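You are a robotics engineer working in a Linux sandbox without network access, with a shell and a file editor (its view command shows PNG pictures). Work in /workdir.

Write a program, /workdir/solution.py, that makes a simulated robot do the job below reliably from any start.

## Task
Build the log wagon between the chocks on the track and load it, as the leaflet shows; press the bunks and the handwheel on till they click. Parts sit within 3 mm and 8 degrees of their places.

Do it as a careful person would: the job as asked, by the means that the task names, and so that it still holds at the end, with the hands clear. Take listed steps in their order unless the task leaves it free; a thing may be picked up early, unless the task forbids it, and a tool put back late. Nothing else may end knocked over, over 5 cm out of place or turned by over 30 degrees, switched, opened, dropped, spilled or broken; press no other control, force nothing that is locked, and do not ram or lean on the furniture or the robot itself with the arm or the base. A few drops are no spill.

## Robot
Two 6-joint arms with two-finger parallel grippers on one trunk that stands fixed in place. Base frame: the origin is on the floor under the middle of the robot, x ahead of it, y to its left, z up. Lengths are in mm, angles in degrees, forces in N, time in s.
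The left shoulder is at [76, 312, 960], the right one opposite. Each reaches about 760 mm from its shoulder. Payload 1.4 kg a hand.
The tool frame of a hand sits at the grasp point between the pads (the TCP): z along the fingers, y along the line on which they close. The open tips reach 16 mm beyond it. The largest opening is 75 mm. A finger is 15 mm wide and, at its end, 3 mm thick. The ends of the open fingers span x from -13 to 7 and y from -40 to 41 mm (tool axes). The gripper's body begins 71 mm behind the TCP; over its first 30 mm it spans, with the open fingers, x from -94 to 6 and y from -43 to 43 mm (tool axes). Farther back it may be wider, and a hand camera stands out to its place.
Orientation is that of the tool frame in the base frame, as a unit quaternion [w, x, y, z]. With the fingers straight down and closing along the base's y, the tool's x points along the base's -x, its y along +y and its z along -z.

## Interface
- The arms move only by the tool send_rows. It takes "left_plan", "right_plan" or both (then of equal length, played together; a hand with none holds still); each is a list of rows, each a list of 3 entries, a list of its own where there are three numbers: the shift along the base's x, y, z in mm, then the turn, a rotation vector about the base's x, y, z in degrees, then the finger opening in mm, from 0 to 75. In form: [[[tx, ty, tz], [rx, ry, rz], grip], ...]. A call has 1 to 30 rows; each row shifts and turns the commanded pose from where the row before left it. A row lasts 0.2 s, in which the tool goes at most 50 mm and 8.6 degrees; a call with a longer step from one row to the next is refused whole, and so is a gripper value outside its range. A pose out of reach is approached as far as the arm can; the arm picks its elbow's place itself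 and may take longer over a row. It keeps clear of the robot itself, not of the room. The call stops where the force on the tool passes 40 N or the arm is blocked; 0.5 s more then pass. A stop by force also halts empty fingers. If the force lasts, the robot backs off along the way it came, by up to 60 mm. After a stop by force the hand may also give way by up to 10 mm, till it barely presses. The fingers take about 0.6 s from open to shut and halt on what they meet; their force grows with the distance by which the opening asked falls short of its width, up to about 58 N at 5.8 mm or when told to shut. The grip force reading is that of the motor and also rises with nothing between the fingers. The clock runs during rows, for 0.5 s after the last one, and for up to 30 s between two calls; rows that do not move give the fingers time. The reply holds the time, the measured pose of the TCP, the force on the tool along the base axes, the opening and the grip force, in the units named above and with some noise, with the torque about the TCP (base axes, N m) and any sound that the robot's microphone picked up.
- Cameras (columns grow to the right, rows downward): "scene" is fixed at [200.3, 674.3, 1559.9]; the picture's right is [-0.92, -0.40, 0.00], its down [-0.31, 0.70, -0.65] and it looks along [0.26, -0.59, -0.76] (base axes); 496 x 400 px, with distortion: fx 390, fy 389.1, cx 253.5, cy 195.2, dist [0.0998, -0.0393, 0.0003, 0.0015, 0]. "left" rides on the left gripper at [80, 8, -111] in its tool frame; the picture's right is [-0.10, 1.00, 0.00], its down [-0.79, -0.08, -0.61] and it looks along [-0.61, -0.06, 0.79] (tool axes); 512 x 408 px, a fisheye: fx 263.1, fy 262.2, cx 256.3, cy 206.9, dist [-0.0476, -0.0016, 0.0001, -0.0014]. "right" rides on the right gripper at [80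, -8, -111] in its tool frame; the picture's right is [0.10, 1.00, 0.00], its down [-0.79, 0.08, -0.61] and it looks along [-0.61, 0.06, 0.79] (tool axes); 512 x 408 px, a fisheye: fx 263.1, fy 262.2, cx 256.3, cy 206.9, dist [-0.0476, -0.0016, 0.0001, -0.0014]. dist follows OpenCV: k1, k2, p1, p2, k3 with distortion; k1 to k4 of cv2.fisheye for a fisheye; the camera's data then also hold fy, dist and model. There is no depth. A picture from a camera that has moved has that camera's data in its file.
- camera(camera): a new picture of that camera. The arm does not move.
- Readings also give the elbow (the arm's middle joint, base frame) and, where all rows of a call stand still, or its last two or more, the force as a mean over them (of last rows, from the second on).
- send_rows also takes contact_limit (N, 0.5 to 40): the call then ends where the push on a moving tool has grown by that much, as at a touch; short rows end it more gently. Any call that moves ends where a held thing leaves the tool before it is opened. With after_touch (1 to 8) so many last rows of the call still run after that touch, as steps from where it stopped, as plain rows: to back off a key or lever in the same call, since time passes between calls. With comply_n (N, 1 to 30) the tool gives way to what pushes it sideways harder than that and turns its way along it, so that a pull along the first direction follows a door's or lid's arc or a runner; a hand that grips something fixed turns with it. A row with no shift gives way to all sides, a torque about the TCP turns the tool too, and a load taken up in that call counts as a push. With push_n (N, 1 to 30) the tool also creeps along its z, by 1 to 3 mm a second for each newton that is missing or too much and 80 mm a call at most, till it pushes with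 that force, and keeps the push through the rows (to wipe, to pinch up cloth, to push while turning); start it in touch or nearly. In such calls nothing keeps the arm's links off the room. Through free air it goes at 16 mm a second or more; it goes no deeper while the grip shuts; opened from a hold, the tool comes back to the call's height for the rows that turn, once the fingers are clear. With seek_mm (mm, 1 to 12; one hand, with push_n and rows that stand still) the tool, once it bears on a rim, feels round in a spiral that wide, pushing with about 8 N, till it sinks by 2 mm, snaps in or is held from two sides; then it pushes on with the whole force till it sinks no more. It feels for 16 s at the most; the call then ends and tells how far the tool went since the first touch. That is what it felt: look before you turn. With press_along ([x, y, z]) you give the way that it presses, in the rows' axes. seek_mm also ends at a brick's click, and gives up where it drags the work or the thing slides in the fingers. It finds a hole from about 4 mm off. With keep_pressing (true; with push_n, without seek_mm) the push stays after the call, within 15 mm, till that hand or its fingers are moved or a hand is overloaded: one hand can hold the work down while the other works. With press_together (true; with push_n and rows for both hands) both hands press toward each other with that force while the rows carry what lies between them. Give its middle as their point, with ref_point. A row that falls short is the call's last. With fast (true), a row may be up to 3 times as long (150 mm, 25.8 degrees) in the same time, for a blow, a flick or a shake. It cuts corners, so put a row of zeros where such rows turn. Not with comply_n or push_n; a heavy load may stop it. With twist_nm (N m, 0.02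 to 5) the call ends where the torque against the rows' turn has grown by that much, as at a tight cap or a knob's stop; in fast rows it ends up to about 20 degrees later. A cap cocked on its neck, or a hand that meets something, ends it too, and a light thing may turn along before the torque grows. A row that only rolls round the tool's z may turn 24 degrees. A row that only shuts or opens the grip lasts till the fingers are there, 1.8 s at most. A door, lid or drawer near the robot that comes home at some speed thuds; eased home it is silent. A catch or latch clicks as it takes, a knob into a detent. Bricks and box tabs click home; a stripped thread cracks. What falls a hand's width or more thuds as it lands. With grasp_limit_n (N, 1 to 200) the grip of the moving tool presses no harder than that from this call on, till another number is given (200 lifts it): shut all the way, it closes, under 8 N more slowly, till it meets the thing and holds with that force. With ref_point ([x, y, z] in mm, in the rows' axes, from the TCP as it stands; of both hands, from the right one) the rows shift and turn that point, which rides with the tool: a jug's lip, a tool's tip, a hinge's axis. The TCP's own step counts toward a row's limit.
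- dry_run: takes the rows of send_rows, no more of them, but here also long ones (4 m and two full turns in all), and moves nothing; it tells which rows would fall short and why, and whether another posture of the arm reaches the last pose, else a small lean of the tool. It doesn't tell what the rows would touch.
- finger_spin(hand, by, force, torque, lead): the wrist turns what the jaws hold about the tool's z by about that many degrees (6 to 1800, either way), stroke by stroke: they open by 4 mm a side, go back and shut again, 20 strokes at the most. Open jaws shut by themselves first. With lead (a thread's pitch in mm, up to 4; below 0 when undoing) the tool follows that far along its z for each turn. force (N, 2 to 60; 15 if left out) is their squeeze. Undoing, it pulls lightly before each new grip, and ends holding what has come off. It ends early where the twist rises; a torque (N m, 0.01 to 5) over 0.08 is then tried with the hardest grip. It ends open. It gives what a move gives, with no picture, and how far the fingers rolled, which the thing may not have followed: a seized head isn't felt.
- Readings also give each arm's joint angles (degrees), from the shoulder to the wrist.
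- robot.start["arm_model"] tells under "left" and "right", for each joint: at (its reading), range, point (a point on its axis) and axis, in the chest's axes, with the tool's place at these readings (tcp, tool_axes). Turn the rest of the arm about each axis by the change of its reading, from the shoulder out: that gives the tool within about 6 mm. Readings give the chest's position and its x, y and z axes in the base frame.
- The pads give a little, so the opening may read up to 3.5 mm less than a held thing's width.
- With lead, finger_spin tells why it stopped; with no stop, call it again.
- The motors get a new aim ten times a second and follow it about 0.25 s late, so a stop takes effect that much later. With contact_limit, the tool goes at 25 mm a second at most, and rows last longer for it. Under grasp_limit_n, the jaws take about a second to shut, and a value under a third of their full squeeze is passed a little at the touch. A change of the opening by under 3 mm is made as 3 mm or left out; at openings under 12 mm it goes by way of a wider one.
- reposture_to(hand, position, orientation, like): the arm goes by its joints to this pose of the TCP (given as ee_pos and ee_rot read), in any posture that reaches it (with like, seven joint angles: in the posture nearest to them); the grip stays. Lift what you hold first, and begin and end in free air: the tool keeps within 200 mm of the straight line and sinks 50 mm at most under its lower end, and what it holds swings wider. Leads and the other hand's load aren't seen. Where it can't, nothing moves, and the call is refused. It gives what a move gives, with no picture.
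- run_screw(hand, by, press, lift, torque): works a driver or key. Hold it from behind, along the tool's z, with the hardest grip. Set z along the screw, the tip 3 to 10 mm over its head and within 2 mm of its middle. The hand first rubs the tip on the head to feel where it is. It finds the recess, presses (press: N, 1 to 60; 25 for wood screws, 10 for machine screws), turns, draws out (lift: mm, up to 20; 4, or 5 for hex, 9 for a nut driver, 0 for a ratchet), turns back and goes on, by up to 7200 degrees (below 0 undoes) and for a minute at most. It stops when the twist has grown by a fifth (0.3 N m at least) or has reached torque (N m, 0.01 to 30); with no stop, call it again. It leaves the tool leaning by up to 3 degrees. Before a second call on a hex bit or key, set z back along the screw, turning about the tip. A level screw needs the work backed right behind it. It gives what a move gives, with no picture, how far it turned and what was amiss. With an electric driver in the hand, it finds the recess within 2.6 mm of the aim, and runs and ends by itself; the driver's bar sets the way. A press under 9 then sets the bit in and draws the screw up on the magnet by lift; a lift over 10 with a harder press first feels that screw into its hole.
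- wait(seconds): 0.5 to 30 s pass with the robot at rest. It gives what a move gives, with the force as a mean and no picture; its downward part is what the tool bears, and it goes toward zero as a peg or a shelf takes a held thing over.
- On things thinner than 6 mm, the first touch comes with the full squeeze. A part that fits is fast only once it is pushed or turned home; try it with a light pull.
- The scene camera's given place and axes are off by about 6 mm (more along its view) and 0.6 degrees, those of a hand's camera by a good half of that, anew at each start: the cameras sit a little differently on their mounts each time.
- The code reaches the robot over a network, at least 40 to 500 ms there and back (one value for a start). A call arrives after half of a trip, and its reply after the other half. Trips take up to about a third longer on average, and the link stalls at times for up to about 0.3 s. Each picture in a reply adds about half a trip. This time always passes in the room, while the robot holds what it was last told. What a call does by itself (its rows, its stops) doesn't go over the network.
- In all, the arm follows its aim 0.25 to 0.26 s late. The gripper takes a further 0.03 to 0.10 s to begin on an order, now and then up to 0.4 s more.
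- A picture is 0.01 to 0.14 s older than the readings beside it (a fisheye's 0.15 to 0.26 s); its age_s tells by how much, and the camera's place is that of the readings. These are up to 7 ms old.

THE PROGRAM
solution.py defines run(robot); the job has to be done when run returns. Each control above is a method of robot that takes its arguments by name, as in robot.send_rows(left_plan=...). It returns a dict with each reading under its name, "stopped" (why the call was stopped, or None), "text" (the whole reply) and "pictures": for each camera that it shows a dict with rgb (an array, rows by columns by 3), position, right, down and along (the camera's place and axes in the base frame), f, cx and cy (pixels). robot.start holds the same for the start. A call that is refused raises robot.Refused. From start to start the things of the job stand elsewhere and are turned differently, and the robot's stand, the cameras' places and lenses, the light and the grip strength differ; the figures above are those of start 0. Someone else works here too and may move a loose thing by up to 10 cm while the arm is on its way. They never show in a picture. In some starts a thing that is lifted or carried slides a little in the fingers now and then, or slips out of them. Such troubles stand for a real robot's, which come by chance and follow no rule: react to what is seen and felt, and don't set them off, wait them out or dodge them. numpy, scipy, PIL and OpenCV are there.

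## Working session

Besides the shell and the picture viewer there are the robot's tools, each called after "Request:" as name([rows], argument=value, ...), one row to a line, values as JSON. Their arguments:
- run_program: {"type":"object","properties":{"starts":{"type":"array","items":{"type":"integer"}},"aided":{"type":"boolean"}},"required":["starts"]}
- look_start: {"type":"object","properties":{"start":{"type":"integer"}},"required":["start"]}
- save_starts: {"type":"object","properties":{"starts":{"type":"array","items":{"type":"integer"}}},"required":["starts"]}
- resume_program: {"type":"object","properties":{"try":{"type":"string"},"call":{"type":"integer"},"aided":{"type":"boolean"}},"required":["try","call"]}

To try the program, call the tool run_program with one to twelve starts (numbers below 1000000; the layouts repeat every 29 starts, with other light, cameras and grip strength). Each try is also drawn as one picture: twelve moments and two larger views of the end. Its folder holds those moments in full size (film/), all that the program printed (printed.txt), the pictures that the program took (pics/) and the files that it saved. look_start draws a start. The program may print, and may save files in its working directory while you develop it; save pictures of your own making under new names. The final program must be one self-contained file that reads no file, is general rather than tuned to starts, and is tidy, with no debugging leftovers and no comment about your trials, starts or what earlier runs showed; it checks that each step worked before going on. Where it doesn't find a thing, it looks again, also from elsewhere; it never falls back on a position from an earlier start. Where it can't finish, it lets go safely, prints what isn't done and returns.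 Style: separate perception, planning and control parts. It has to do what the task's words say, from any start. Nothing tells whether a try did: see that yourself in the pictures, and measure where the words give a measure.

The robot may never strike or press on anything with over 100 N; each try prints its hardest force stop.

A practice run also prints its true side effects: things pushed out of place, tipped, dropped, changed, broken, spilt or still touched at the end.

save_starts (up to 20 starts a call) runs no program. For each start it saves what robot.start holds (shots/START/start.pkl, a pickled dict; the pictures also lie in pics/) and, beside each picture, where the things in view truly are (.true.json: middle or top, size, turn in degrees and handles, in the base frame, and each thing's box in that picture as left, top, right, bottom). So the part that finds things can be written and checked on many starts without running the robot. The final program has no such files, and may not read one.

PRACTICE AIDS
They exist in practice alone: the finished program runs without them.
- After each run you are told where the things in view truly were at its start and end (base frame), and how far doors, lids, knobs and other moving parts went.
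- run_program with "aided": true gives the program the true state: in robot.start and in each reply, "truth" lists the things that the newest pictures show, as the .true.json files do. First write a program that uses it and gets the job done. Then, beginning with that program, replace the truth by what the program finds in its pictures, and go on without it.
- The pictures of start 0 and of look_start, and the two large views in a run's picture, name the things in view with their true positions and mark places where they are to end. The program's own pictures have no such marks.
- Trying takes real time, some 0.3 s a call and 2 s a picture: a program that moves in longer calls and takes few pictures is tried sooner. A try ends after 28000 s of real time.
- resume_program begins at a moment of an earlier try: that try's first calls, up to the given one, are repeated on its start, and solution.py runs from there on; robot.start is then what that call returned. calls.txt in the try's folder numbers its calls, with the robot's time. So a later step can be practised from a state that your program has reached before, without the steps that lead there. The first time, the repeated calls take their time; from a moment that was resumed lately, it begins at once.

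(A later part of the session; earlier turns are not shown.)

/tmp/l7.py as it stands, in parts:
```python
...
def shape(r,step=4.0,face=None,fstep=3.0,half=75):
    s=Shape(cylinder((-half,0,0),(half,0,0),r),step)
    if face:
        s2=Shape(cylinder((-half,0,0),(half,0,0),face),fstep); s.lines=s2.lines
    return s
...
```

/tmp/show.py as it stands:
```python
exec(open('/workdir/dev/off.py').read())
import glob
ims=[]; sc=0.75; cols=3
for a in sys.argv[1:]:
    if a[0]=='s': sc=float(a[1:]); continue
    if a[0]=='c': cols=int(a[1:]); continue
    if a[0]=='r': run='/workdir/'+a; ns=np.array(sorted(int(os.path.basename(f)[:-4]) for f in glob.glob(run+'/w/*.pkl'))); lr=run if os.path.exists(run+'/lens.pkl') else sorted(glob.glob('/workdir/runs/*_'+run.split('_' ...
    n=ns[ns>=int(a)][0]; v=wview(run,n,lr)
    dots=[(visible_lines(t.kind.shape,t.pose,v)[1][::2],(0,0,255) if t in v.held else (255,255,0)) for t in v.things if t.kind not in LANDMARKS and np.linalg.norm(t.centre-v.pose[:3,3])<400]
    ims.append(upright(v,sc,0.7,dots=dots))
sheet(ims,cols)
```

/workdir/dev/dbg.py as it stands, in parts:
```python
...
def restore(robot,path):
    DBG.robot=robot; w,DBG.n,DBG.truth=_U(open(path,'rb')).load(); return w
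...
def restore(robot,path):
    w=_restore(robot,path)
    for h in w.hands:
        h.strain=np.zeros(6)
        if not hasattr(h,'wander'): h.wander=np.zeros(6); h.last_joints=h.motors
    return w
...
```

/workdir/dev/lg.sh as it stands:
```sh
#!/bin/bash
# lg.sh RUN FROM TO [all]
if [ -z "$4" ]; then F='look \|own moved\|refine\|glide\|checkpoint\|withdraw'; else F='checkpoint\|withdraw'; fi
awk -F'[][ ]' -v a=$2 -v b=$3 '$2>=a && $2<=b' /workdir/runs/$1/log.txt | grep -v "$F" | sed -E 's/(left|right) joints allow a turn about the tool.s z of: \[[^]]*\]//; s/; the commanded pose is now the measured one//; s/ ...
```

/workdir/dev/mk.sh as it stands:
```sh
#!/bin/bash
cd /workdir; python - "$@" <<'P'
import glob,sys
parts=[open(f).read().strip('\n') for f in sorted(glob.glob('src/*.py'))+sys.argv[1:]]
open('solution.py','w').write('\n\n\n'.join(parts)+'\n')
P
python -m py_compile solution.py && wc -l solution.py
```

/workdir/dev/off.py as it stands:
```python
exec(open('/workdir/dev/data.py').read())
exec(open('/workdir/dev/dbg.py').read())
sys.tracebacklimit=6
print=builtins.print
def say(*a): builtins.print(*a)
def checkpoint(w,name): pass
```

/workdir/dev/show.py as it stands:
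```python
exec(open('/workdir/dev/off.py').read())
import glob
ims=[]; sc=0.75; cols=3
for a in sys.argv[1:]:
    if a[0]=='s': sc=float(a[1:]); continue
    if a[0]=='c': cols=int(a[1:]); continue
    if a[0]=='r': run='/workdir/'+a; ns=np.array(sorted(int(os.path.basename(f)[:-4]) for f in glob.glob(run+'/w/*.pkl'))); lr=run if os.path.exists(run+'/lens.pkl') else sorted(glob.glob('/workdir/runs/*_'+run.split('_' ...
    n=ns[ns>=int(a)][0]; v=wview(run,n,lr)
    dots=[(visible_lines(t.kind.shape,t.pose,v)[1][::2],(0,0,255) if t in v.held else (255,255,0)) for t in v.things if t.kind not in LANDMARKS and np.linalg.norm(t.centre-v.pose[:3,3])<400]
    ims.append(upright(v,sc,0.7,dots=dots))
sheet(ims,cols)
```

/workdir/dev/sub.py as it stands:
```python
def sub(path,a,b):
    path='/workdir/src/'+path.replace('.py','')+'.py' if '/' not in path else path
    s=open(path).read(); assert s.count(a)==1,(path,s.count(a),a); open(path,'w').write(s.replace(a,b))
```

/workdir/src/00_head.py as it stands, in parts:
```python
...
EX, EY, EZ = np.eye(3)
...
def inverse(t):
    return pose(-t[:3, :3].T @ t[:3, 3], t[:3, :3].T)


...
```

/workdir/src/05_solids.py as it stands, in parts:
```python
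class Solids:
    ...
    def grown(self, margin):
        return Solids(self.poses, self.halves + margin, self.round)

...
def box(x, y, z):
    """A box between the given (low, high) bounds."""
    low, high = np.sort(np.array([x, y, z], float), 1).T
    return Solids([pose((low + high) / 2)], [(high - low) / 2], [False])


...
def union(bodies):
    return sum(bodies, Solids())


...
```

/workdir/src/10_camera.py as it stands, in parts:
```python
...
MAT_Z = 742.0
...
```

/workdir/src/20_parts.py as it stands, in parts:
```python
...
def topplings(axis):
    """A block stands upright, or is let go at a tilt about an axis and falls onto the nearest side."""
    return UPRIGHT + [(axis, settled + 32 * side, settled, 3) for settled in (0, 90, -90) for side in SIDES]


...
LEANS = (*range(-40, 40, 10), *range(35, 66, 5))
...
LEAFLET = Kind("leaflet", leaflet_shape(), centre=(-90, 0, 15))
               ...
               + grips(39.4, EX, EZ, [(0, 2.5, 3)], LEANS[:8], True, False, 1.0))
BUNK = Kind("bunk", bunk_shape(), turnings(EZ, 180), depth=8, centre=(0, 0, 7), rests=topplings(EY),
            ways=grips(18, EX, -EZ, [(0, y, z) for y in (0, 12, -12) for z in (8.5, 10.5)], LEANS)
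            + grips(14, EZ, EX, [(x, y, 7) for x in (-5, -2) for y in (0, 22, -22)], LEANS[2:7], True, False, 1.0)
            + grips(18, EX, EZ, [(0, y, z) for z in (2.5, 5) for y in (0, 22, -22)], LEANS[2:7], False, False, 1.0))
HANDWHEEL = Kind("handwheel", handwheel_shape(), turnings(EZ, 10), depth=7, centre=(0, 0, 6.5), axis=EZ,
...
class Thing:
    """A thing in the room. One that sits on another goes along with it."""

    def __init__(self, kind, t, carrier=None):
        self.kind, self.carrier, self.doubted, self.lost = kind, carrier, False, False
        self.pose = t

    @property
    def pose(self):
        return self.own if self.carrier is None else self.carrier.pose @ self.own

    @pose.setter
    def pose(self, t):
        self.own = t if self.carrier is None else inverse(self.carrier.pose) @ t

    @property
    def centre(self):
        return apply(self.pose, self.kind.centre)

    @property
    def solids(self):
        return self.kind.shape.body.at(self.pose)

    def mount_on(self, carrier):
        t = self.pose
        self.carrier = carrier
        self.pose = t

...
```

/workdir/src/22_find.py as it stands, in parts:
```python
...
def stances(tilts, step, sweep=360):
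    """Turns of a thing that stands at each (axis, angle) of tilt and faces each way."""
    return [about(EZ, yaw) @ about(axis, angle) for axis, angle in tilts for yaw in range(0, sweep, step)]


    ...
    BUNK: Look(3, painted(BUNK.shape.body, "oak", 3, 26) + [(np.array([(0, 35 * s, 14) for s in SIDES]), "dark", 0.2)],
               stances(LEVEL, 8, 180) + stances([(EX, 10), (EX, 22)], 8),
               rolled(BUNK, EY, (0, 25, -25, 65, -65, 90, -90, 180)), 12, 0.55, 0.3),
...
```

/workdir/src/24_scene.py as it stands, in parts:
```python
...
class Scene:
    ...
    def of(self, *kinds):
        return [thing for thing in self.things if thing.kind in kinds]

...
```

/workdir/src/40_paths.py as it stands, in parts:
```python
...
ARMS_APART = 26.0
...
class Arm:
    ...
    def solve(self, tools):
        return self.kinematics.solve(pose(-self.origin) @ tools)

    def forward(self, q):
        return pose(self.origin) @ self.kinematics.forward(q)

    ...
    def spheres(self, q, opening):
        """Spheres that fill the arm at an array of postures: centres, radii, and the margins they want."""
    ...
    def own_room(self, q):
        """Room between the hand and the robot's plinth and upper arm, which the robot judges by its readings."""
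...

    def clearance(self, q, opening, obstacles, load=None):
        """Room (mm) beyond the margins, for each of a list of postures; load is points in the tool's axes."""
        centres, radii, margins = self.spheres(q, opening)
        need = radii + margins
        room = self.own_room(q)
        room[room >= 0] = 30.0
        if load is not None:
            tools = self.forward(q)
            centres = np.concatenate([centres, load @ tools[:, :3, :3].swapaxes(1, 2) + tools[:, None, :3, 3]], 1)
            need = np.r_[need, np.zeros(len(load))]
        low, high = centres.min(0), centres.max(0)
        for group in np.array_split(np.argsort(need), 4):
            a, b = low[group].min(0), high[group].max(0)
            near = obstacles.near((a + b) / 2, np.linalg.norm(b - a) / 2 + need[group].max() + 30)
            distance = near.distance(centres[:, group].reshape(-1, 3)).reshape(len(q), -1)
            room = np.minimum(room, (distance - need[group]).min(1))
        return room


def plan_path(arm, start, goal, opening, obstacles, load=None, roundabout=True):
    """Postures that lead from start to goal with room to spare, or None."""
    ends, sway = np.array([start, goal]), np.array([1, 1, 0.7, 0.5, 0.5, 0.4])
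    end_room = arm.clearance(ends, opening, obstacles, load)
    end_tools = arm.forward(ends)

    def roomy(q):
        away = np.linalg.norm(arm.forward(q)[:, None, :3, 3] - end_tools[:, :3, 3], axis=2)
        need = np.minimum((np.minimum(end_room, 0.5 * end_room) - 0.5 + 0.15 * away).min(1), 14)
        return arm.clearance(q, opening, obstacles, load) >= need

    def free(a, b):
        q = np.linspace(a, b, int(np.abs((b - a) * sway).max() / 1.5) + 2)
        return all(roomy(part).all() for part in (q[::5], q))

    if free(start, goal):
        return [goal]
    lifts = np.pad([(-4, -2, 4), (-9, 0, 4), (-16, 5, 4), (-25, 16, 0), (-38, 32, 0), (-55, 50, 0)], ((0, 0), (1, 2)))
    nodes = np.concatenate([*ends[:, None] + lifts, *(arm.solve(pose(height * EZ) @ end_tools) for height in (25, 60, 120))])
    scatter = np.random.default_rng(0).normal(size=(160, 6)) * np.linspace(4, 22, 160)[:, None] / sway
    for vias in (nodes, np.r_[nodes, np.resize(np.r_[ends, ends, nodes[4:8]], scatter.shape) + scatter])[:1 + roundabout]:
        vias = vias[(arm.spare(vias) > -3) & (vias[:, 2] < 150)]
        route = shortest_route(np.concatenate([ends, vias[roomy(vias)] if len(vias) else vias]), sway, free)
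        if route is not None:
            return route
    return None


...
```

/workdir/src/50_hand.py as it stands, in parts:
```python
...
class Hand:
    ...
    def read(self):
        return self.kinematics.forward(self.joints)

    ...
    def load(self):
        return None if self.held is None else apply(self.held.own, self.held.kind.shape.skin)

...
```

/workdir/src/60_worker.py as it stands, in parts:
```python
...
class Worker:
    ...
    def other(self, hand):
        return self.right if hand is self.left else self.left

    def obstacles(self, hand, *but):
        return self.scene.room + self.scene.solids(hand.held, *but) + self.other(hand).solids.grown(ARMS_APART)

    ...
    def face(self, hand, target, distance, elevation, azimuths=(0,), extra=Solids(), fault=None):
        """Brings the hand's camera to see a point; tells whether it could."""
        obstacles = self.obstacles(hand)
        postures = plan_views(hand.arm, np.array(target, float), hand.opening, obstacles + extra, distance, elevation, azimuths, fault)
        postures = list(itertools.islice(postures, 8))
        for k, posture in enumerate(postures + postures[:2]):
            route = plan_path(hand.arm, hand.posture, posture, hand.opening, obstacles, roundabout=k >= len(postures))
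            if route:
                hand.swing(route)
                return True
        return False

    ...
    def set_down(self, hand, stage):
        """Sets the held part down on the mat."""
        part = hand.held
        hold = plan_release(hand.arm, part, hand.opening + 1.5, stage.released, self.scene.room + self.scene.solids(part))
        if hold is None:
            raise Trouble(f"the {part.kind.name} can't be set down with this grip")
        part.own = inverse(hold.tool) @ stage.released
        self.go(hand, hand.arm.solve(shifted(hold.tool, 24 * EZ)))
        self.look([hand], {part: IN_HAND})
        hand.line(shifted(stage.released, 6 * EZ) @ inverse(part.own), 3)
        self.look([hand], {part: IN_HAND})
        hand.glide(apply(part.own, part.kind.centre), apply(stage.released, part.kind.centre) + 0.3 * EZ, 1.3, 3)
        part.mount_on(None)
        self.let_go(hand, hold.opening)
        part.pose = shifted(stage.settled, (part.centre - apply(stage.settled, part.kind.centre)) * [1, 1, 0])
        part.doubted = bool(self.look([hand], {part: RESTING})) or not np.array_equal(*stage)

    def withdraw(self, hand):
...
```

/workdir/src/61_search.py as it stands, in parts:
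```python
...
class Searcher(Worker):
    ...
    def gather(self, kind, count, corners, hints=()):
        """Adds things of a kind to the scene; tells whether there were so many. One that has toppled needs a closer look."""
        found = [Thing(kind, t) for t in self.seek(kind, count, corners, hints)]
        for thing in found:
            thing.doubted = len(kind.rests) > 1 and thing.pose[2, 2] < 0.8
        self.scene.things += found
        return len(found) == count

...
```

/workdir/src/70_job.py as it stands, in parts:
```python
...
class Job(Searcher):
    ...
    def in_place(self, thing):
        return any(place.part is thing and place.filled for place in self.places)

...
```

View /workdir/runs/068_start86/film.png

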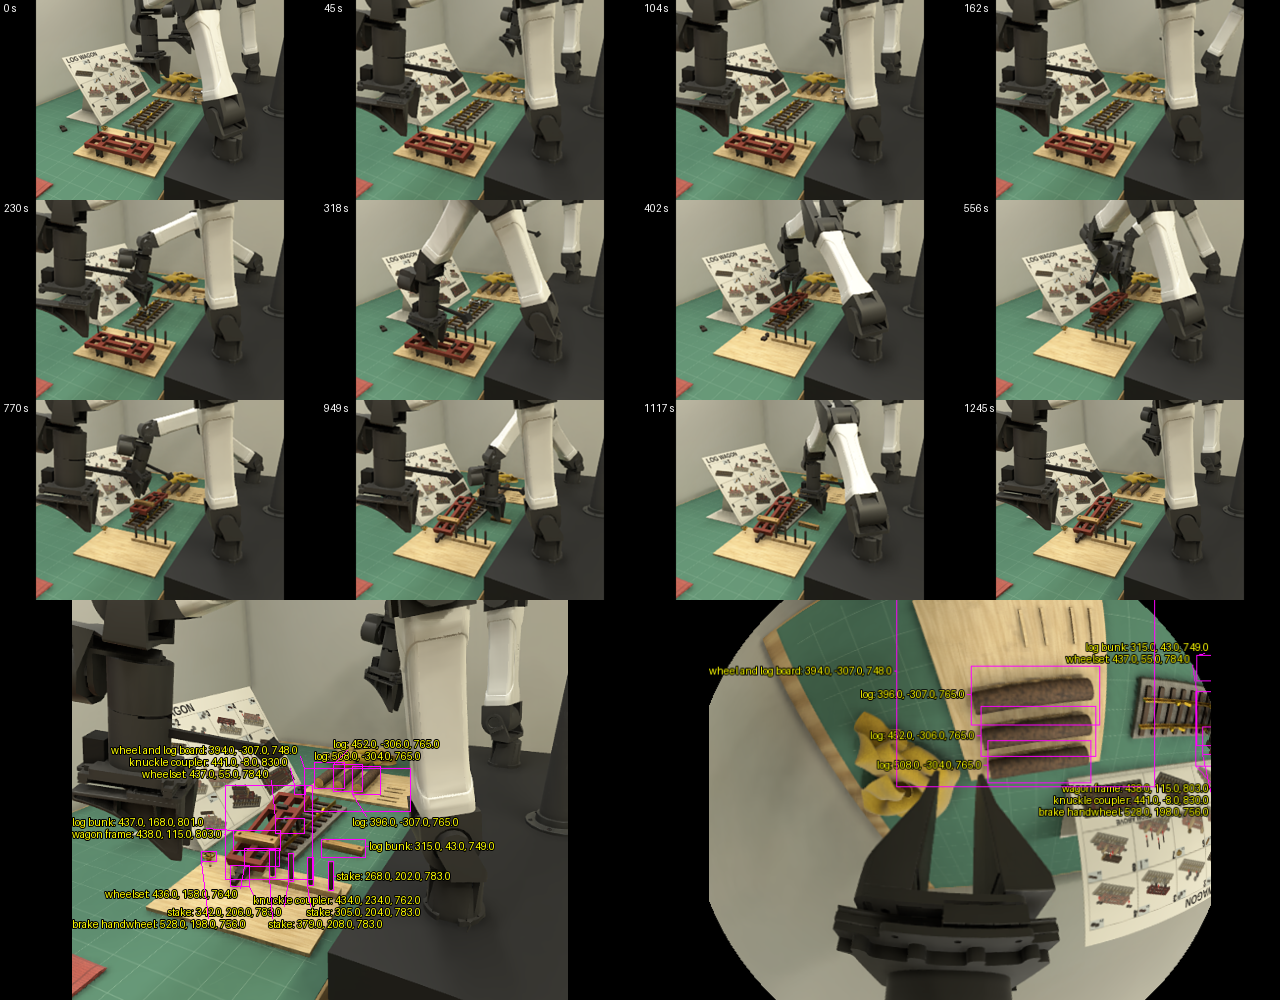

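```bash
cd /workdir; sed -n '485,525p' runs/068_start86/calls.txt | tr '\n' ';'; ls runs/068_start86/w | head -30 | tr '\n' ' '; W=200 dev/lg.sh 068_start86 487 522 a | grep "look \|(track)" | head -30; rm -f v/a.png; python3 dev/show.py s0.8 c3 runs/068_start86 491 502 505 507 514 516 518 520 523 | tail -2
```

```text
485 761.5 s send_rows;486 761.6 s camera;487 761.7 s camera;488 769.8 s send_rows;489 770.8 s send_rows;490 776.2 s send_rows;491 776.3 s camera;492 778.0 s send_rows;493 779.5 s send_rows;494 779.6 s camera;495 780.9 s send_rows;496 781.9 s send_rows;497 782.8 s send_rows;498 783.8 s send_rows;499 785.0 s send_rows;500 785.1 s camera;501 787.0 s send_rows;502 787.0 s camera;503 794.2 s send_rows;504 796.5 s send_rows;505 796.6 s camera;506 798.9 s send_rows;507 799.0 s camera;508 800.5 s send_rows;509 801.4 s send_rows;510 802.4 s send_rows;511 803.4 s send_rows;512 804.6 s send_rows;513 806.4 s send_rows;514 806.4 s camera;515 811.7 s send_rows;516 811.7 s camera;517 815.7 s send_rows;518 815.8 s camera;519 822.1 s send_rows;520 822.2 s camera;521 828.3 s send_rows;522 833.3 s send_rows;523 833.4 s camera;524 835.2 s send_rows;525 836.8 s send_rows;491.pkl 494.pkl 500.pkl 502.pkl 505.pkl 507.pkl 514.pkl 516.pkl 518.pkl 520.pkl 523.pkl 526.pkl 531.pkl 533.pkl 535.pkl 537.pkl 545.pkl 547.pkl 549.pkl 551.pkl 554.pkl 557.pkl 563.pkl 565.pkl 567.pkl 569.pkl 577.pkl 579.pkl 581.pkl 583.pkl 491 look 491 right share 0.86 innov [ 0.37 0.88 -1.31 0.39 0.02 -0.18] doubt 0.61
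491 (track) 0.00/0 sup 0.00 [420.37 -3.23 741.54]
494 look 494 right share 0.86 innov [-0.4 -0.28 -0.28 0.05 0. -0.14] doubt 0.48
494 (track) 0.00/0 sup 0.00 [420.37 -3.23 741.54]
500 look 500 right share 0.82 innov [ 0.37 0.09 0.16 -0.01 -0.06 0.05] doubt 0.48
500 (track) 0.00/0 sup 0.00 [420.37 -3.23 741.54]
502 look 502 right share 0.78 innov [ 0.44 0.12 0. 0.01 -0.06 0.11] doubt 0.50
502 (track) 0.00/0 sup 0.00 [420.37 -3.23 741.54]
505 look 505 right share 0.87 innov [-1.9 -0.8 -1.72 -0.18 -0.12 0.81] doubt 0.24
505 (track) 0.46/155 sup 0.46 [420.39 -3.24 741.55]
507 look 507 right share 0.90 innov [ 1.51 -1.35 -0.31 -0.04 -0.08 -0.29] doubt 0.23
507 (track) 0.41/167 sup 0.41 [420.41 -3.22 741.68]
514 look 514 right share 0.88 innov [-0.41 0.71 0.16 0.11 -0.19 0. ] doubt 0.23
514 (track) 0.48/233 sup 0.48 [420.46 -3.22 741.79]
516 look 516 right share 0.96 innov [ 0.28 -0.97 -1.62 -0.5 -0.06 0. ] doubt 0.34
518 look 518 right share 0.96 innov [-0.43 -0.97 -2.08 -0.74 -0.32 0.03] doubt 0.36
520 look 520 right share 0.92 innov [ 0.28 -0.85 -0.7 -0.54 0.05 0.01] doubt 0.34Traceback (most recent call last):
  File "/workdir/dev/show.py", line 8, in <module>
    n=ns[ns>=int(a)][0]; v=wview(run,n,lr)
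                           ~~~~~^^^^^^^^^^
  File "<string>", line 39, in wview
KeyError: 'right'
```

View /workdir/v/a.png

```text
The path /workdir/v/a.png does not exist. Please provide a valid path.
```

```bash
cd /workdir; cp runs/065_start86/lens.pkl runs/068_start86/lens.pkl;  rm -f v/a.png; python3 dev/show.py s0.8 c3 runs/068_start86 491 502 505 507 514 516 518 520 523 | tail -2
```

```text
(no output)
```

View /workdir/v/a.png

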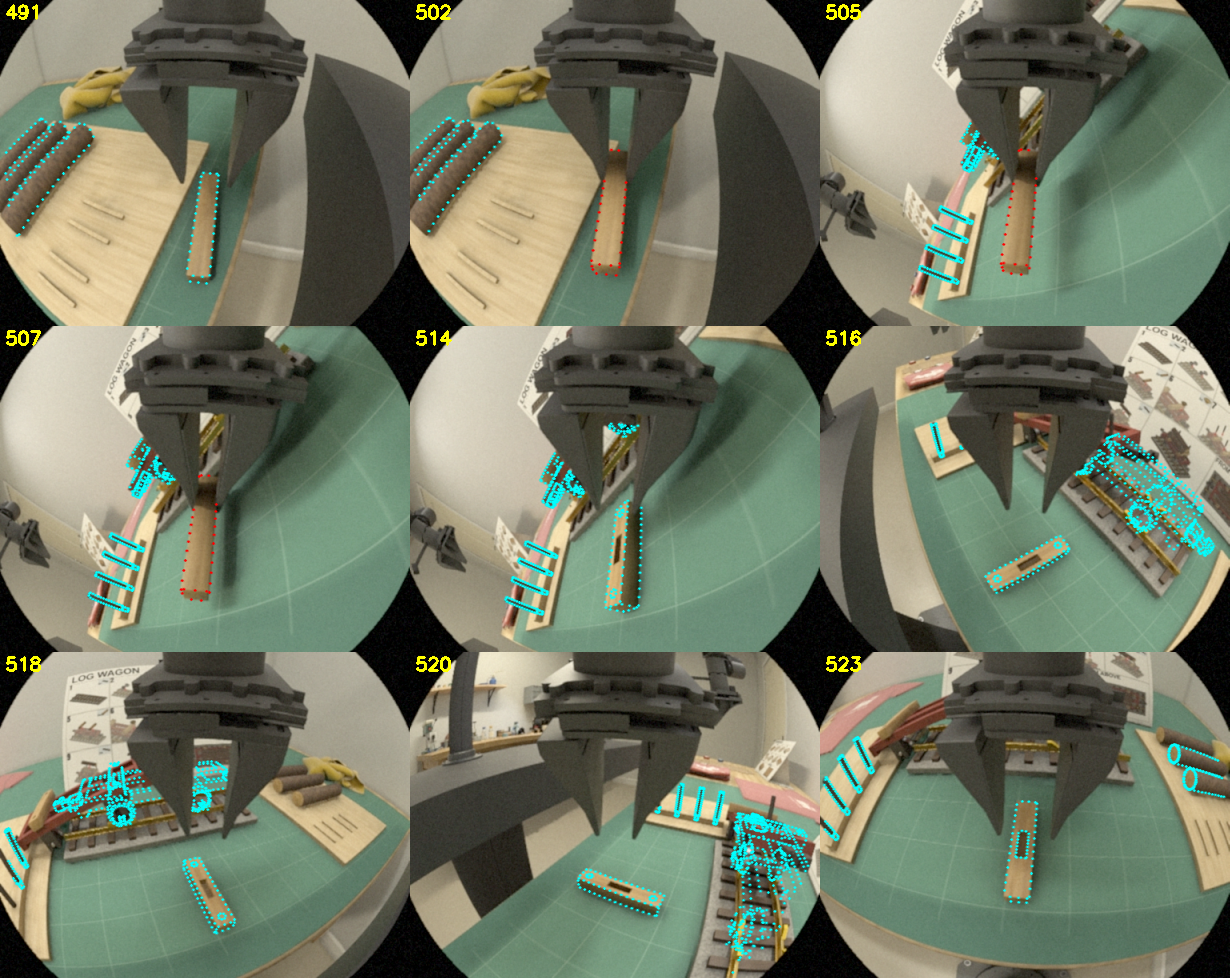

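```bash
cd /workdir; python3 dev/show.py s0.8 c3 runs/065_start86 487 506 508 516 518 520 | tail -2; cp v/a.png /tmp/o1.png; python3 - <<'E'
import cv2,numpy as np,pickle
a=cv2.imread('/tmp/o1.png')
ims=[]
for n in (505,507,514):
    d=pickle.load(open('/workdir/runs/068_start86/w/%d.pkl'%n,'rb')); im=cv2.rotate(d['rgb'][:,:,::-1],cv2.ROTATE_180)
    ims.append(cv2.resize(im[60:300,100:340],(410,410),interpolation=cv2.INTER_CUBIC))
b=np.hstack(ims); b=cv2.resize(b,(a.shape[1],410))
cv2.imwrite('/workdir/v/a.png',np.vstack([a,b]))
E
```

```text
(no output)
```

View /workdir/v/a.png

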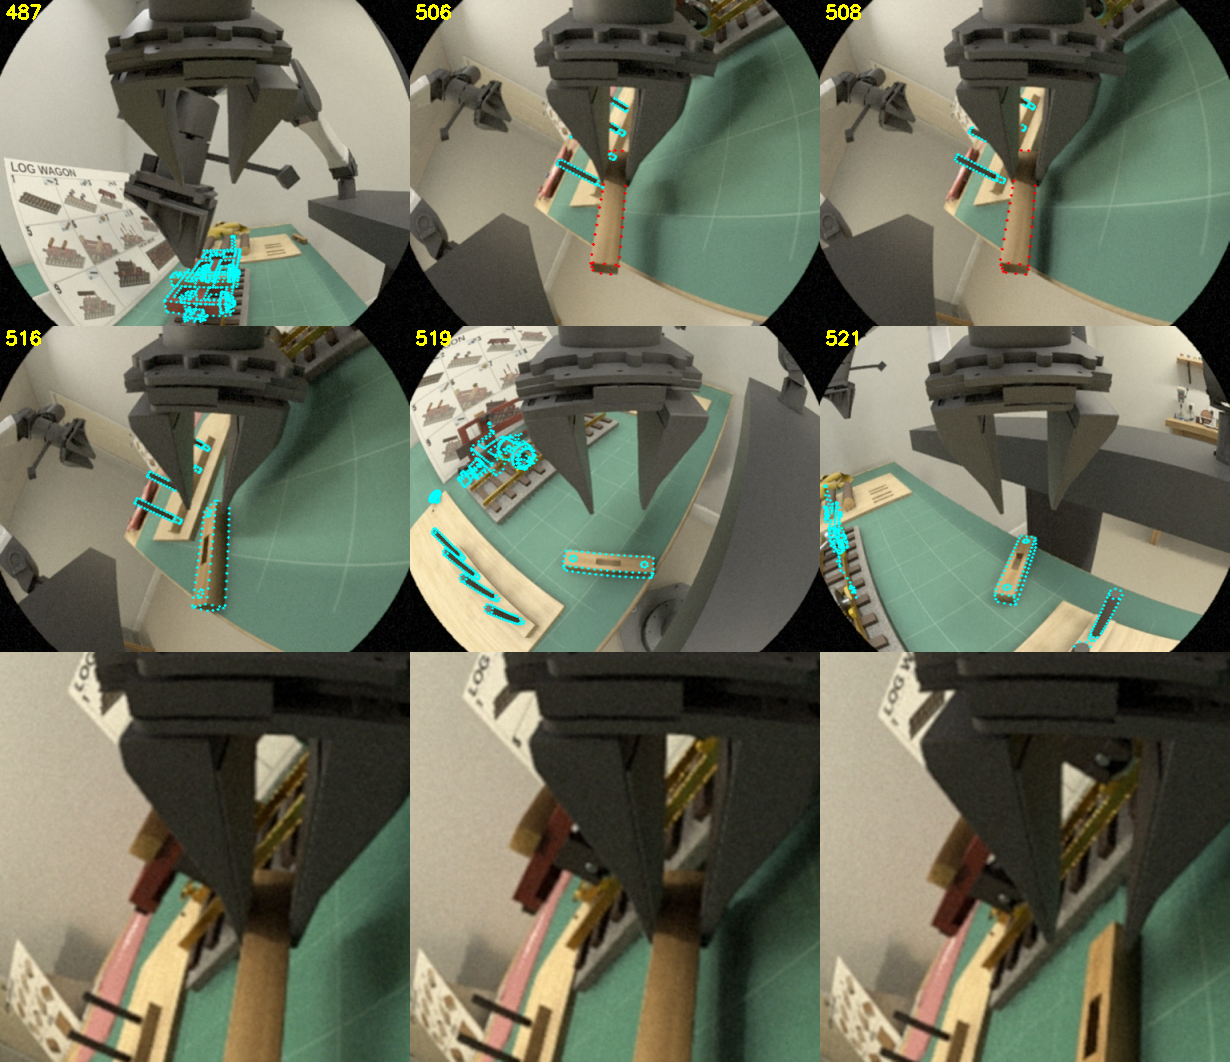

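```bash
cd /workdir; cat > /tmp/a3.py <<'E'
exec(open('/workdir/dev/off.py').read())
import os; os.chdir('/workdir/runs/068_start86')
w=restore(None,'cp_0520.pkl'); h=w.right
q=[]
for n in (514,516):
    d=pickle.load(open('w/%d.pkl'%n,'rb')); q.append(h.arm.solve(d['pose']@inverse(d['mount'])))
print(q, d['opening'])
w.scene.headroom=60
obs=w.obstacles(h)
print('end room',h.arm.clearance(np.array(q),20,obs))
r=plan_path(h.arm,q[0],q[1],20,obs,roundabout=False); print(r)
pts=np.concatenate([np.linspace(a,b,30) for a,b in zip([q[0]]+r,r)])
wag=union(t.solids for t in w.scene.things if w.in_place(t))
print(h.arm.clearance(pts,20,wag).round(0))
E
python3 /tmp/a3.py 2>&1 | tail; grep -n "headroom\|obstacles(" src/*.py | cut -c1-170
```

```text
[array([ 22.65,  37.58, 147.47, -50.1 ,  45.09,  48.31]), array([53.3 , 30.63, 95.53, 47.94, 90.55,  0.8 ])] 22.4
end room [-43.23  26.52]
[array([ 22.65,  28.58, 147.47, -46.1 ,  45.09,  48.31]), array([53.3 , 30.63, 95.53, 47.94, 90.55,  0.8 ])]
[  9.   9.   8.   7.   6.   6.   5.   5.   4.   4.   3.   3.   2.   2.   1.   1.   0.  -0.  -1.  -1.  -1.  -0.   0.   1.   2.   3.   4.   5.   5.   5.   5.   1.   0.   1.  -4.  -6. -12. -15.  -9.
  -3.  -1.   0.   1.   3.   5.   7.   9.  12.  16.  20.  24.  29.  30.  30.  30.  30.  30.  30.  30.  30.]
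src/24_scene.py:27:        self.mat, self.headroom, self.wall = np.zeros((0, 3)), 108.0, -440.0
src/24_scene.py:31:        """The table with some headroom above it, the wall to its right, and all that may hold a leaflet not yet found."""
src/24_scene.py:32:        room = box((150, 1500), (-1200, 1200), (600, MAT_Z + self.headroom)) + box((-500, 1500), (-1500, self.wall), (0, 1800))
src/60_worker.py:15:    def obstacles(self, hand, *but):
src/60_worker.py:70:        route = plan_path(hand.arm, hand.posture, posture, hand.opening, self.obstacles(hand), hand.load)
src/60_worker.py:82:        obstacles = self.obstacles(hand)
src/60_worker.py:156:        if hand.arm.clearance(hand.posture[None], hand.opening, self.obstacles(hand), hand.load)[0] < 10:
src/61_search.py:30:        scene.headroom = 88
src/61_search.py:40:        scene.headroom = 0
src/61_search.py:120:        scene.headroom = 60
src/61_search.py:132:            scene.headroom = 0
```

```bash
cd /workdir; cat > /tmp/e2.py <<'E'
exec(open('/workdir/dev/sub.py').read())
sub('40_paths','''def plan_path(arm, start, goal, opening, obstacles, load=None, roundabout=True):
    """Postures that lead from start to goal with room to spare, or None."""
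    ends, sway = np.array([start, goal]), np.array([1, 1, 0.7, 0.5, 0.5, 0.4])
    end_room = arm.clearance(ends, opening, obstacles, load)
    end_tools = arm.forward(ends)

    def roomy(q):
        away = np.linalg.norm(arm.forward(q)[:, None, :3, 3] - end_tools[:, :3, 3], axis=2)
        need = np.minimum((np.minimum(end_room, 0.5 * end_room) - 0.5 + 0.15 * away).min(1), 14)
        return arm.clearance(q, opening, obstacles, load) >= need
''','''def plan_path(arm, start, goal, opening, groups, load=None, roundabout=True):
    """Postures that lead from start to goal with room to spare, or None.

    Near its ends the way may come as close to each group of obstacles as those ends do."""
    ends, sway = np.array([start, goal]), np.array([1, 1, 0.7, 0.5, 0.5, 0.4])
    end_rooms = arm.clearances(ends, opening, groups, load)[:, None]
    end_tools = arm.forward(ends)

    def roomy(q):
        away = np.linalg.norm(arm.forward(q)[:, None, :3, 3] - end_tools[:, :3, 3], axis=2)
        need = np.minimum((np.minimum(end_rooms, 0.5 * end_rooms) - 0.5 + 0.15 * away).min(2), 14)
        return (arm.clearances(q, opening, groups, load) >= need).all(0)
''')
sub('40_paths','''    def clearance(self, q, opening, obstacles, load=None):
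        """Room (mm) beyond the margins, for each of a list of postures; load is points in the tool's axes."""
        centres, radii, margins = self.spheres(q, opening)
        need = radii + margins
        room = self.own_room(q)
        room[room >= 0] = 30.0
        if load is not None:
''','''    def clearances(self, q, opening, groups, load=None):
        """Room (mm) beyond the margins at a list of postures: a row for the robot itself, and one for each group of solids.

        load is points in the tool's axes."""
        centres, radii, margins = self.spheres(q, opening)
        need, own = radii + margins, self.own_room(q)
        rooms = np.full((len(groups), len(q)), 30.0)
        if load is not None:
''')
sub('40_paths','''        for group in np.array_split(np.argsort(need), 4):
            a, b = low[group].min(0), high[group].max(0)
            near = obstacles.near((a + b) / 2, np.linalg.norm(b - a) / 2 + need[group].max() + 30)
            distance = near.distance(centres[:, group].reshape(-1, 3)).reshape(len(q), -1)
            room = np.minimum(room, (distance - need[group]).min(1))
        return room
''','''        for batch, (room, solids) in itertools.product(np.array_split(np.argsort(need), 4), zip(rooms, groups)):
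            a, b = low[batch].min(0), high[batch].max(0)
            near = solids.near((a + b) / 2, np.linalg.norm(b - a) / 2 + need[batch].max() + 30)
            distance = near.distance(centres[:, batch].reshape(-1, 3)).reshape(len(q), -1)
            np.minimum(room, (distance - need[batch]).min(1), out=room)
        return np.r_[[np.where(own < 0, own, 30.0)], rooms]

    def clearance(self, q, opening, obstacles, load=None):
        return self.clearances(q, opening, [obstacles], load).min(0)
''')
sub('24_scene','''        """The table with some headroom above it, the wall to its right, and all that may hold a leaflet not yet found."""
        room = box((150, 1500), (-1200, 1200), (600, MAT_Z + self.headroom)) + box((-500, 1500), (-1500, self.wall), (0, 1800))
        return room if self.of(LEAFLET) else room + box((570, 1500), (-300, 330), (600, 1050))
''','''        return self.table + self.walls

    @property
    def table(self):
        """The table, with headroom above it while there are things on it that have not been found."""
        return box((150, 1500), (-1200, 1200), (600, MAT_Z + self.headroom))

    @property
    def walls(self):
        """The wall to the right, and all that may hold a leaflet not yet found."""
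        wall = box((-500, 1500), (-1500, self.wall), (0, 1800))
        return wall if self.of(LEAFLET) else wall + box((570, 1500), (-300, 330), (600, 1050))
''')
sub('60_worker','''    def obstacles(self, hand, *but):
        return self.scene.room + self.scene.solids(hand.held, *but) + self.other(hand).solids.grown(ARMS_APART)
''','''    def obstacles(self, hand):
        """The groups of solids that a hand keeps clear of."""
        scene = self.scene
        return scene.table, scene.walls + scene.solids(hand.held), self.other(hand).solids.grown(ARMS_APART)
''')
sub('60_worker','''hand.opening, obstacles + extra, distance''','''hand.opening, union([*obstacles, extra]), distance''')
sub('60_worker','''hand.opening, self.obstacles(hand), hand.load)[0] < 10''','''hand.opening, union(self.obstacles(hand)), hand.load)[0] < 10''')
sub('20_parts','''centre=(0, 0, 7), rests=topplings(EY),''','''centre=(0, 0, 7), rests=topplings(EY) + [(EX, 90, 90, 0)],''')
sub('20_parts','''for y in (0, 22, -22)], LEANS[2:7], True, False, 1.0)''','''for y in (0, 22, -22)], LEANS, True, False, 1.0)''')
sub('20_parts','''for y in (0, 22, -22)], LEANS[2:7], False, False, 1.0))''','''for y in (0, 22, -22)], LEANS, False, False, 1.0))''')
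sub('22_find','''stances([(EX, 10), (EX, 22)], 8),''','''stances([(EX, 10), (EX, 22)], 8) + stances([(EX, 90)], 30, 180),''')
sub('20_parts','''    def mount_on(self, carrier):''','''    @property
    def toppled(self):
        """Whether it lies on another side than its foot; which one, only a close look tells."""
        return len(self.kind.rests) > 1 and self.pose[2, 2] < 0.8

    def mount_on(self, carrier):''')
sub('61_search','''            thing.doubted = len(kind.rests) > 1 and thing.pose[2, 2] < 0.8
''','''            thing.doubted = thing.toppled
''')
sub('60_worker','''or not np.array_equal(*stage)
''','''or part.toppled or not np.array_equal(*stage)
''')
E
python3 /tmp/e2.py; sed -n 1,75p src/05_solids.py; grep -n "plan_path\|obstacles(" dev/*.py | head
```

```text
class Solids:
    """A body made of boxes and cylinders (round about their own z)."""

    def __init__(self, poses=(), halves=(), round_=()):
        self.poses = np.array(poses, float).reshape(-1, 4, 4)
        self.halves = np.array(halves, float).reshape(-1, 3)
        self.round = np.array(round_, bool).reshape(-1)

    def __add__(self, other):
        return Solids(np.concatenate([self.poses, other.poses]), np.concatenate([self.halves, other.halves]),
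                      np.concatenate([self.round, other.round]))

    def __len__(self):
        return len(self.round)

    def at(self, t):
        return Solids(t @ self.poses, self.halves, self.round)

    def grown(self, margin):
        return Solids(self.poses, self.halves + margin, self.round)

    def near(self, point, radius):
        keep = self.distances(np.array([point]))[0] < radius
        return Solids(self.poses[keep], self.halves[keep], self.round[keep])

    def _local(self, points):
        rots = self.poses[:, :3, :3]
        flat = points @ rots.transpose(1, 0, 2).reshape(3, -1)
        return flat.reshape(len(points), -1, 3) - np.einsum("mi,mij->mj", self.poses[:, :3, 3], rots)

    def distances(self, points):
        """Signed distance of each point from each solid."""
        local = self._local(points)
        over = np.abs(local) - self.halves
        over[:, self.round, 0] = np.hypot(local[:, self.round, 0], local[:, self.round, 1]) - self.halves[self.round, 0]
        over[:, self.round, 1] = -1e3
        return np.sqrt((np.maximum(over, 0) ** 2).sum(2)) + np.minimum(over.max(2), 0)

    def distance(self, points):
        return self.distances(points).min(1) if len(self) else np.full(len(points), 1e3)

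    def hides(self, points, eye, skin=0.25):
        """Whether the line of sight from the eye to each point passes through the body."""
        if not len(self) or not len(points):
            return np.zeros(len(points), bool)
        start, half = self._local(points), self.halves - skin
        step = self._local(eye[None]) - start
        step[np.abs(step) < 1e-9] = 1e-9
        a, b = (-half - start) / step, (half - start) / step
        enter, leave = np.minimum(a, b).max(2), np.maximum(a, b).min(2)
        s, d = start[:, self.round, :2], step[:, self.round, :2]
        dd, sd = (d * d).sum(2), (s * d).sum(2)
        square = sd * sd - dd * ((s * s).sum(2) - half[self.round, 0] ** 2)
        root = np.sqrt(np.maximum(square, 0))
        enter[:, self.round] = np.maximum(enter[:, self.round], np.where(square > 0, (-sd - root) / dd, 2))
        leave[:, self.round] = np.minimum(leave[:, self.round], (-sd + root) / dd)
        return ((enter < leave) & (leave > 0) & (enter < 1)).any(1)


def box(x, y, z):
    """A box between the given (low, high) bounds."""
    low, high = np.sort(np.array([x, y, z], float), 1).T
    return Solids([pose((low + high) / 2)], [(high - low) / 2], [False])


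def cylinder(a, b, radius):
    a, b = np.array(a, float), np.array(b, float)
    z = unit(b - a)
    x = unit(np.cross(EY if abs(z[1]) < 0.9 else EZ, z))
    return Solids([pose((a + b) / 2, np.array([x, np.cross(z, x), z]).T)],
                  [(radius, radius, np.linalg.norm(b - a) / 2)], [True])


def union(bodies):
    return sum(bodies, Solids())
dev/ex5.py:25:        route=plan_path(hand.arm,hand.posture,q,hand.opening,obst)
dev/sim.py:47:_plan_path=plan_path
dev/sim.py:48:def plan_path(*a,**k):
dev/sim.py:49:    t0=time.process_time(); r=_plan_path(*a,**k)
dev/sol_040.py:1558:def plan_path(arm, start, goal, opening, obstacles, load=None, roundabout=True):
dev/sol_040.py:2145:    def obstacles(self, hand, *but):
dev/sol_040.py:2202:        route = plan_path(hand.arm, hand.posture, posture, hand.opening, self.obstacles(hand), hand.load)
dev/sol_040.py:2214:        obstacles = self.obstacles(hand)
dev/sol_040.py:2217:            route = plan_path(hand.arm, hand.posture, posture, hand.opening, obstacles, hand.load, roundabout=False)
dev/sol_040.py:2280:        if hand.arm.clearance(hand.posture[None], hand.opening, self.obstacles(hand), hand.load)[0] < 10:
```

```bash
cd /workdir; dev/mk.sh dev/dbg.py; cat dev/sim.py; cat dev/simall.sh dev/simsum.sh; sed -i 's/obs=w.obstacles(h)/obs=w.obstacles(h)/; s/np.array(q),20,obs))/np.array(q),20,union(obs)))/' /tmp/a3.py; python3 /tmp/a3.py 2>&1 | tail -5
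```

```text
3281 solution.py
# offline dry run of the job with perfect hands:  python dev/sim.py RUNDIR/cp.pkl [v]
exec(open('/workdir/dev/off.py').read())
VERB='v' in sys.argv[2:]
LINES=[]
def say(*a):
    s=' '.join(str(x) for x in a)
    if VERB or s.startswith(('PLAN','PRINT','!!')) or 'PLAN squeeze' in s: builtins.print(s[:190],flush=True)
def print(*a): say('PRINT',*a)
def put(hand,q):
    t=hand.kinematics.forward(q); r=hand.link.reading
    r[hand.side+'_ee_pos']=t[:3,3]; x,y,z,w_=Rotation.from_matrix(t[:3,:3]).as_quat(); r[hand.side+'_ee_rot']=[w_,x,y,z]
    hand.last_joints=np.array(q); hand.aim=np.array(q); DBG.n+=1
def follow(self,path,learn=True):
    sp=self.kinematics.spare(np.array(path)).min()
    if sp<-5: say('!! spare %.1f'%sp,self.side)
    put(self,path[-1])
Hand.follow=follow
def glide(self,point,goal,pace=1,push=4):
    self.line(shifted(self.tool,goal-apply(self.tool,point))); return 0.
Hand.glide=glide
def bear(self,point,force):
    if force:
        tool,points,axes=self.kinematics.chain(self.motors); q=self.motors-30*self.GIVE*np.cross(axes,apply(tool,point)-points)[:,2]/1000
        if np.abs(self.kinematics.within(q)-q).max()>1: say('!! strain clipped',self.side,(q-self.kinematics.within(q)).round())
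        self.link.clicks+=1
Hand.bear=bear; Hand.feel_in=lambda s:None
def set_opening(self,opening):
    self.asked_opening=float(opening); self.link.reading[self.side+'_opening']=opening if opening else getattr(DBG,'width',0); DBG.width=0; return self.opening
Hand.set_opening=set_opening
_take=Worker.grasp
def take(self,hand,thing,hold,*a):
    hand.set_opening(hold.opening); so=hand.set_opening
    def s2(o,force=None):
        if o==0: DBG.width=hold.grip.width-1.5
        return so(o)
    hand.set_opening=s2
    try: return _take(self,hand,thing,hold,*a)
    finally: del hand.set_opening
Worker.grasp=take
Worker.look=lambda s,*a,**k: []
_face=Worker.face
def face(self,hand,*a,**k):
    r=_face(self,hand,*a,**k)
    if not r: say('!! no view for',hand.side)
    return r
Worker.face=face
_plan_path=plan_path
def plan_path(*a,**k):
    t0=time.process_time(); r=_plan_path(*a,**k)
    if time.process_time()-t0>4: say('!! slow path %.0fs'%(time.process_time()-t0),r is not None)
    return r
Job.work_on=_work_on
RNG=np.random.default_rng(int(os.environ.get('SEED',0)))
def look(self,hands,spreads=None,expected=None):
    for t,sp in (spreads or {}).items():
        if sp is PUSHED: t.pose=nudged(t.pose,np.r_[RNG.normal(size=2)*2,0,0,0,RNG.normal()*0.2])
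    return []
Worker.look=look
def search(self,kind,lost=None):
    if lost is None: raise SystemExit('LACKS '+kind.name)
    return lost.pose
Job.search=search
def load(path):
    w=restore(None,path)
    if not hasattr(w.scene,'wall'): w.scene.wall=w.scene.of(TRACK)[0].pose[1,3]-617; w.scene.headroom=0
    return w
if __name__=='__main__' and len(sys.argv)>1:
    w=load(sys.argv[1]); t0=time.process_time()
    if not w.places: w.places=wagon_places(w.scene.of(TRACK)[0])
    _t=Job.break_off; DBG.tr=0
    def bo(self):
        DBG.tr+=1
        if DBG.tr>3: raise SystemExit('GIVE UP')
        _t(self)
    Job.break_off=bo
    w.fill(); Job.break_off=_t; w.finish()
    builtins.print('DONE' if all(p.done for p in w.places) else 'NOT DONE','%.0fs'%(time.process_time()-t0))
#!/bin/bash
cd /workdir; export OMP_NUM_THREADS=1 OPENBLAS_NUM_THREADS=1
cat ${1:-/tmp/cps.txt} | xargs -P2 -I{} bash -c 'n=$(echo {} | sed -E "s/.*start([0-9]+).*/\1/"); timeout 400 python dev/sim.py {} > /tmp/sim/$n.txt 2>&1'
for f in $(ls /tmp/sim/*.txt | sort -V); do echo "== $(basename $f) $(tail -1 $f | cut -c1-80) stages $(grep -c 'stage \[' $f)"; grep -E "^(!!|PRINT|PLAN drag)" $f | uniq -c | cut -c1-110 | head -6; done
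Traceback (most recent call last):
  File "/tmp/a3.py", line 12, in <module>
    pts=np.concatenate([np.linspace(a,b,30) for a,b in zip([q[0]]+r,r)])
                                                           ~~~~~~^~
TypeError: can only concatenate list (not "NoneType") to list
```

```bash
cd /workdir; sed -i 's/roundabout=False/roundabout=True/' /tmp/a3.py; python3 /tmp/a3.py 2>&1 | tail -5; cat /tmp/cps.txt | tr '\n' ' '; mkdir -p /tmp/sim_old; cp /tmp/sim/*.txt /tmp/sim_old/; bash dev/simsum.sh | head -60
```

```text
[array([ 22.65,  37.58, 147.47, -50.1 ,  45.09,  48.31]), array([53.3 , 30.63, 95.53, 47.94, 90.55,  0.8 ])] 22.4
end room [-43.23  26.52]
[array([ 46.78,   8.  , 111.56,  68.89,  51.74, 115.79]), array([53.3 , 28.76, 92.4 , 52.95, 90.55,  0.8 ]), array([53.3 , 30.63, 95.53, 47.94, 90.55,  0.8 ])]
[ 9. 10.  9.  9.  9. 10. 12. 14. 17. 20. 24. 28. 30. 30. 30. 30. 30. 30. 30. 30. 30. 30. 30. 30. 30. 30. 30. 30. 30. 30. 30. 30. 30. 30. 30. 30. 30. 30. 30. 30. 30. 30. 30. 30. 30. 30. 30. 30. 30.
 30. 30. 30. 30. 30. 30. 30. 30. 30. 30. 30. 30. 30. 30. 30. 30. 30. 30. 30. 30. 30. 30. 30. 30. 30. 30. 30. 30. 30. 30. 30. 30. 30. 30. 30. 30. 30. 30. 30. 30. 30.]
runs/040_start0/cp_0056.pkl runs/040_start1/cp_0056.pkl runs/040_start2/cp_0055.pkl runs/040_start3/cp_0056.pkl runs/040_start4/cp_0057.pkl runs/040_start5/cp_0056.pkl runs/040_start6/cp_0055.pkl runs/040_start9/cp_0056.pkl runs/040_start10/cp_0056.pkl runs/040_start13/cp_0056.pkl runs/040_start24/cp_0055.pkl runs/040_start26/cp_0056.pkl runs/035_start7/cp_survey.pkl runs/035_start8/cp_survey.pkl runs/035_start11/cp_survey.pkl runs/035_start14/cp_survey.pkl runs/035_start22/cp_survey.pkl runs/035_start23/cp_survey.pkl runs/035_start28/cp_survey.pkl == 0.txt DONE 54s stages 4
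== 1.txt DONE 64s stages 1
== 2.txt DONE 37s stages 2
== 3.txt DONE 66s stages 3
== 4.txt DONE 106s stages 1
== 5.txt DONE 54s stages 3
== 6.txt DONE 38s stages 2
== 7.txt DONE 52s stages 5
== 8.txt DONE 46s stages 2
== 9.txt DONE 40s stages 1
== 10.txt DONE 40s stages 5
== 11.txt DONE 77s stages 3
== 13.txt GIVE UP stages 2
      4 PRINT handwheel: there is no way to take a handwheel
== 14.txt DONE 54s stages 4
== 22.txt DONE 47s stages 4
== 23.txt DONE 62s stages 2
== 24.txt GIVE UP stages 0
      4 PRINT right coupler: there is no way to take a coupler
== 26.txt DONE 48s stages 2
== 28.txt DONE 45s stages 2
```

```bash
cd /workdir; python3 - <<'E'
import glob,re,os
best={}
for d in sorted(glob.glob('runs/0[4-6]*_start*')):
    cps=sorted(glob.glob(d+'/cp_0*.pkl'))
    if not cps or int(cps[0][-8:-4])>110: continue
    s=int(d.split('start')[1]); best[s%29]=cps[0]
open('/tmp/cps.txt','w').write('\n'.join(best[k] for k in sorted(best))+'\n'); print(len(best),[(k,best[k][5:]) for k in sorted(best)])
E
rm -f /tmp/sim/*; (dev/simall.sh > /dev/null 2>&1 &) ; sleep 570; ls /tmp/sim | wc -l
```

```text
29 [(0, '059_start29/cp_0064.pkl'), (1, '040_start1/cp_0056.pkl'), (2, '045_start2/cp_0055.pkl'), (3, '059_start32/cp_0056.pkl'), (4, '040_start4/cp_0057.pkl'), (5, '040_start5/cp_0056.pkl'), (6, '040_start6/cp_0055.pkl'), (7, '059_start36/cp_0055.pkl'), (8, '059_start37/cp_0062.pkl'), (9, '059_start38/cp_0056.pkl'), (10, '059_start39/cp_0070.pkl'), (11, '059_start40/cp_0064.pkl'), (12, '059_start41/cp_0056.pkl'), (13, '040_start13/cp_0056.pkl'), (14, '059_start43/cp_0055.pkl'), (15, '059_start44/cp_0055.pkl'), (16, '065_start74/cp_0058.pkl'), (17, '065_start75/cp_0058.pkl'), (18, '065_start76/cp_0058.pkl'), (19, '065_start77/cp_0058.pkl'), (20, '065_start78/cp_0058.pkl'), (21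, '065_start79/cp_0057.pkl'), (22, '065_start80/cp_0057.pkl'), (23, '065_start81/cp_0058.pkl'), (24, '059_start53/cp_0055.pkl'), (25, '065_start83/cp_0058.pkl'), (26, '065_start84/cp_0065.pkl'), (27, '065_start85/cp_0057.pkl'), (28, '065_start86/cp_0065.pkl')]
17
```

```bash
cd /workdir; while pgrep -f dev/sim.py >/dev/null; do sleep 5; done; bash dev/simsum.sh | head -80
```

```text
== 1.txt DONE 75s stages 1
== 2.txt DONE 43s stages 2
== 4.txt DONE 158s stages 1
== 5.txt DONE 71s stages 3
== 6.txt DONE 51s stages 2
== 13.txt DONE 55s stages 4
== 29.txt DONE 56s stages 4
== 32.txt DONE 85s stages 4
== 36.txt DONE 63s stages 5
      1 !! slow path 4s True
== 37.txt DONE 49s stages 2
== 38.txt DONE 49s stages 1
== 39.txt DONE 59s stages 5
== 40.txt DONE 64s stages 3
== 41.txt DONE 59s stages 2
== 43.txt DONE 58s stages 4
== 44.txt DONE 117s stages 1
== 53.txt DONE 67s stages 5
== 74.txt DONE 44s stages 1
== 75.txt DONE 63s stages 2
== 76.txt DONE 62s stages 3
== 77.txt DONE 54s stages 4
== 78.txt DONE 66s stages 2
== 79.txt DONE 41s stages 3
== 80.txt DONE 51s stages 3
== 81.txt DONE 68s stages 2
== 83.txt LACKS handwheel stages 2
== 84.txt GIVE UP stages 3
      4 PRINT right bunk: no free way for the right arm
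== 85.txt DONE 92s stages 3
== 86.txt DONE 75s stages 3
```

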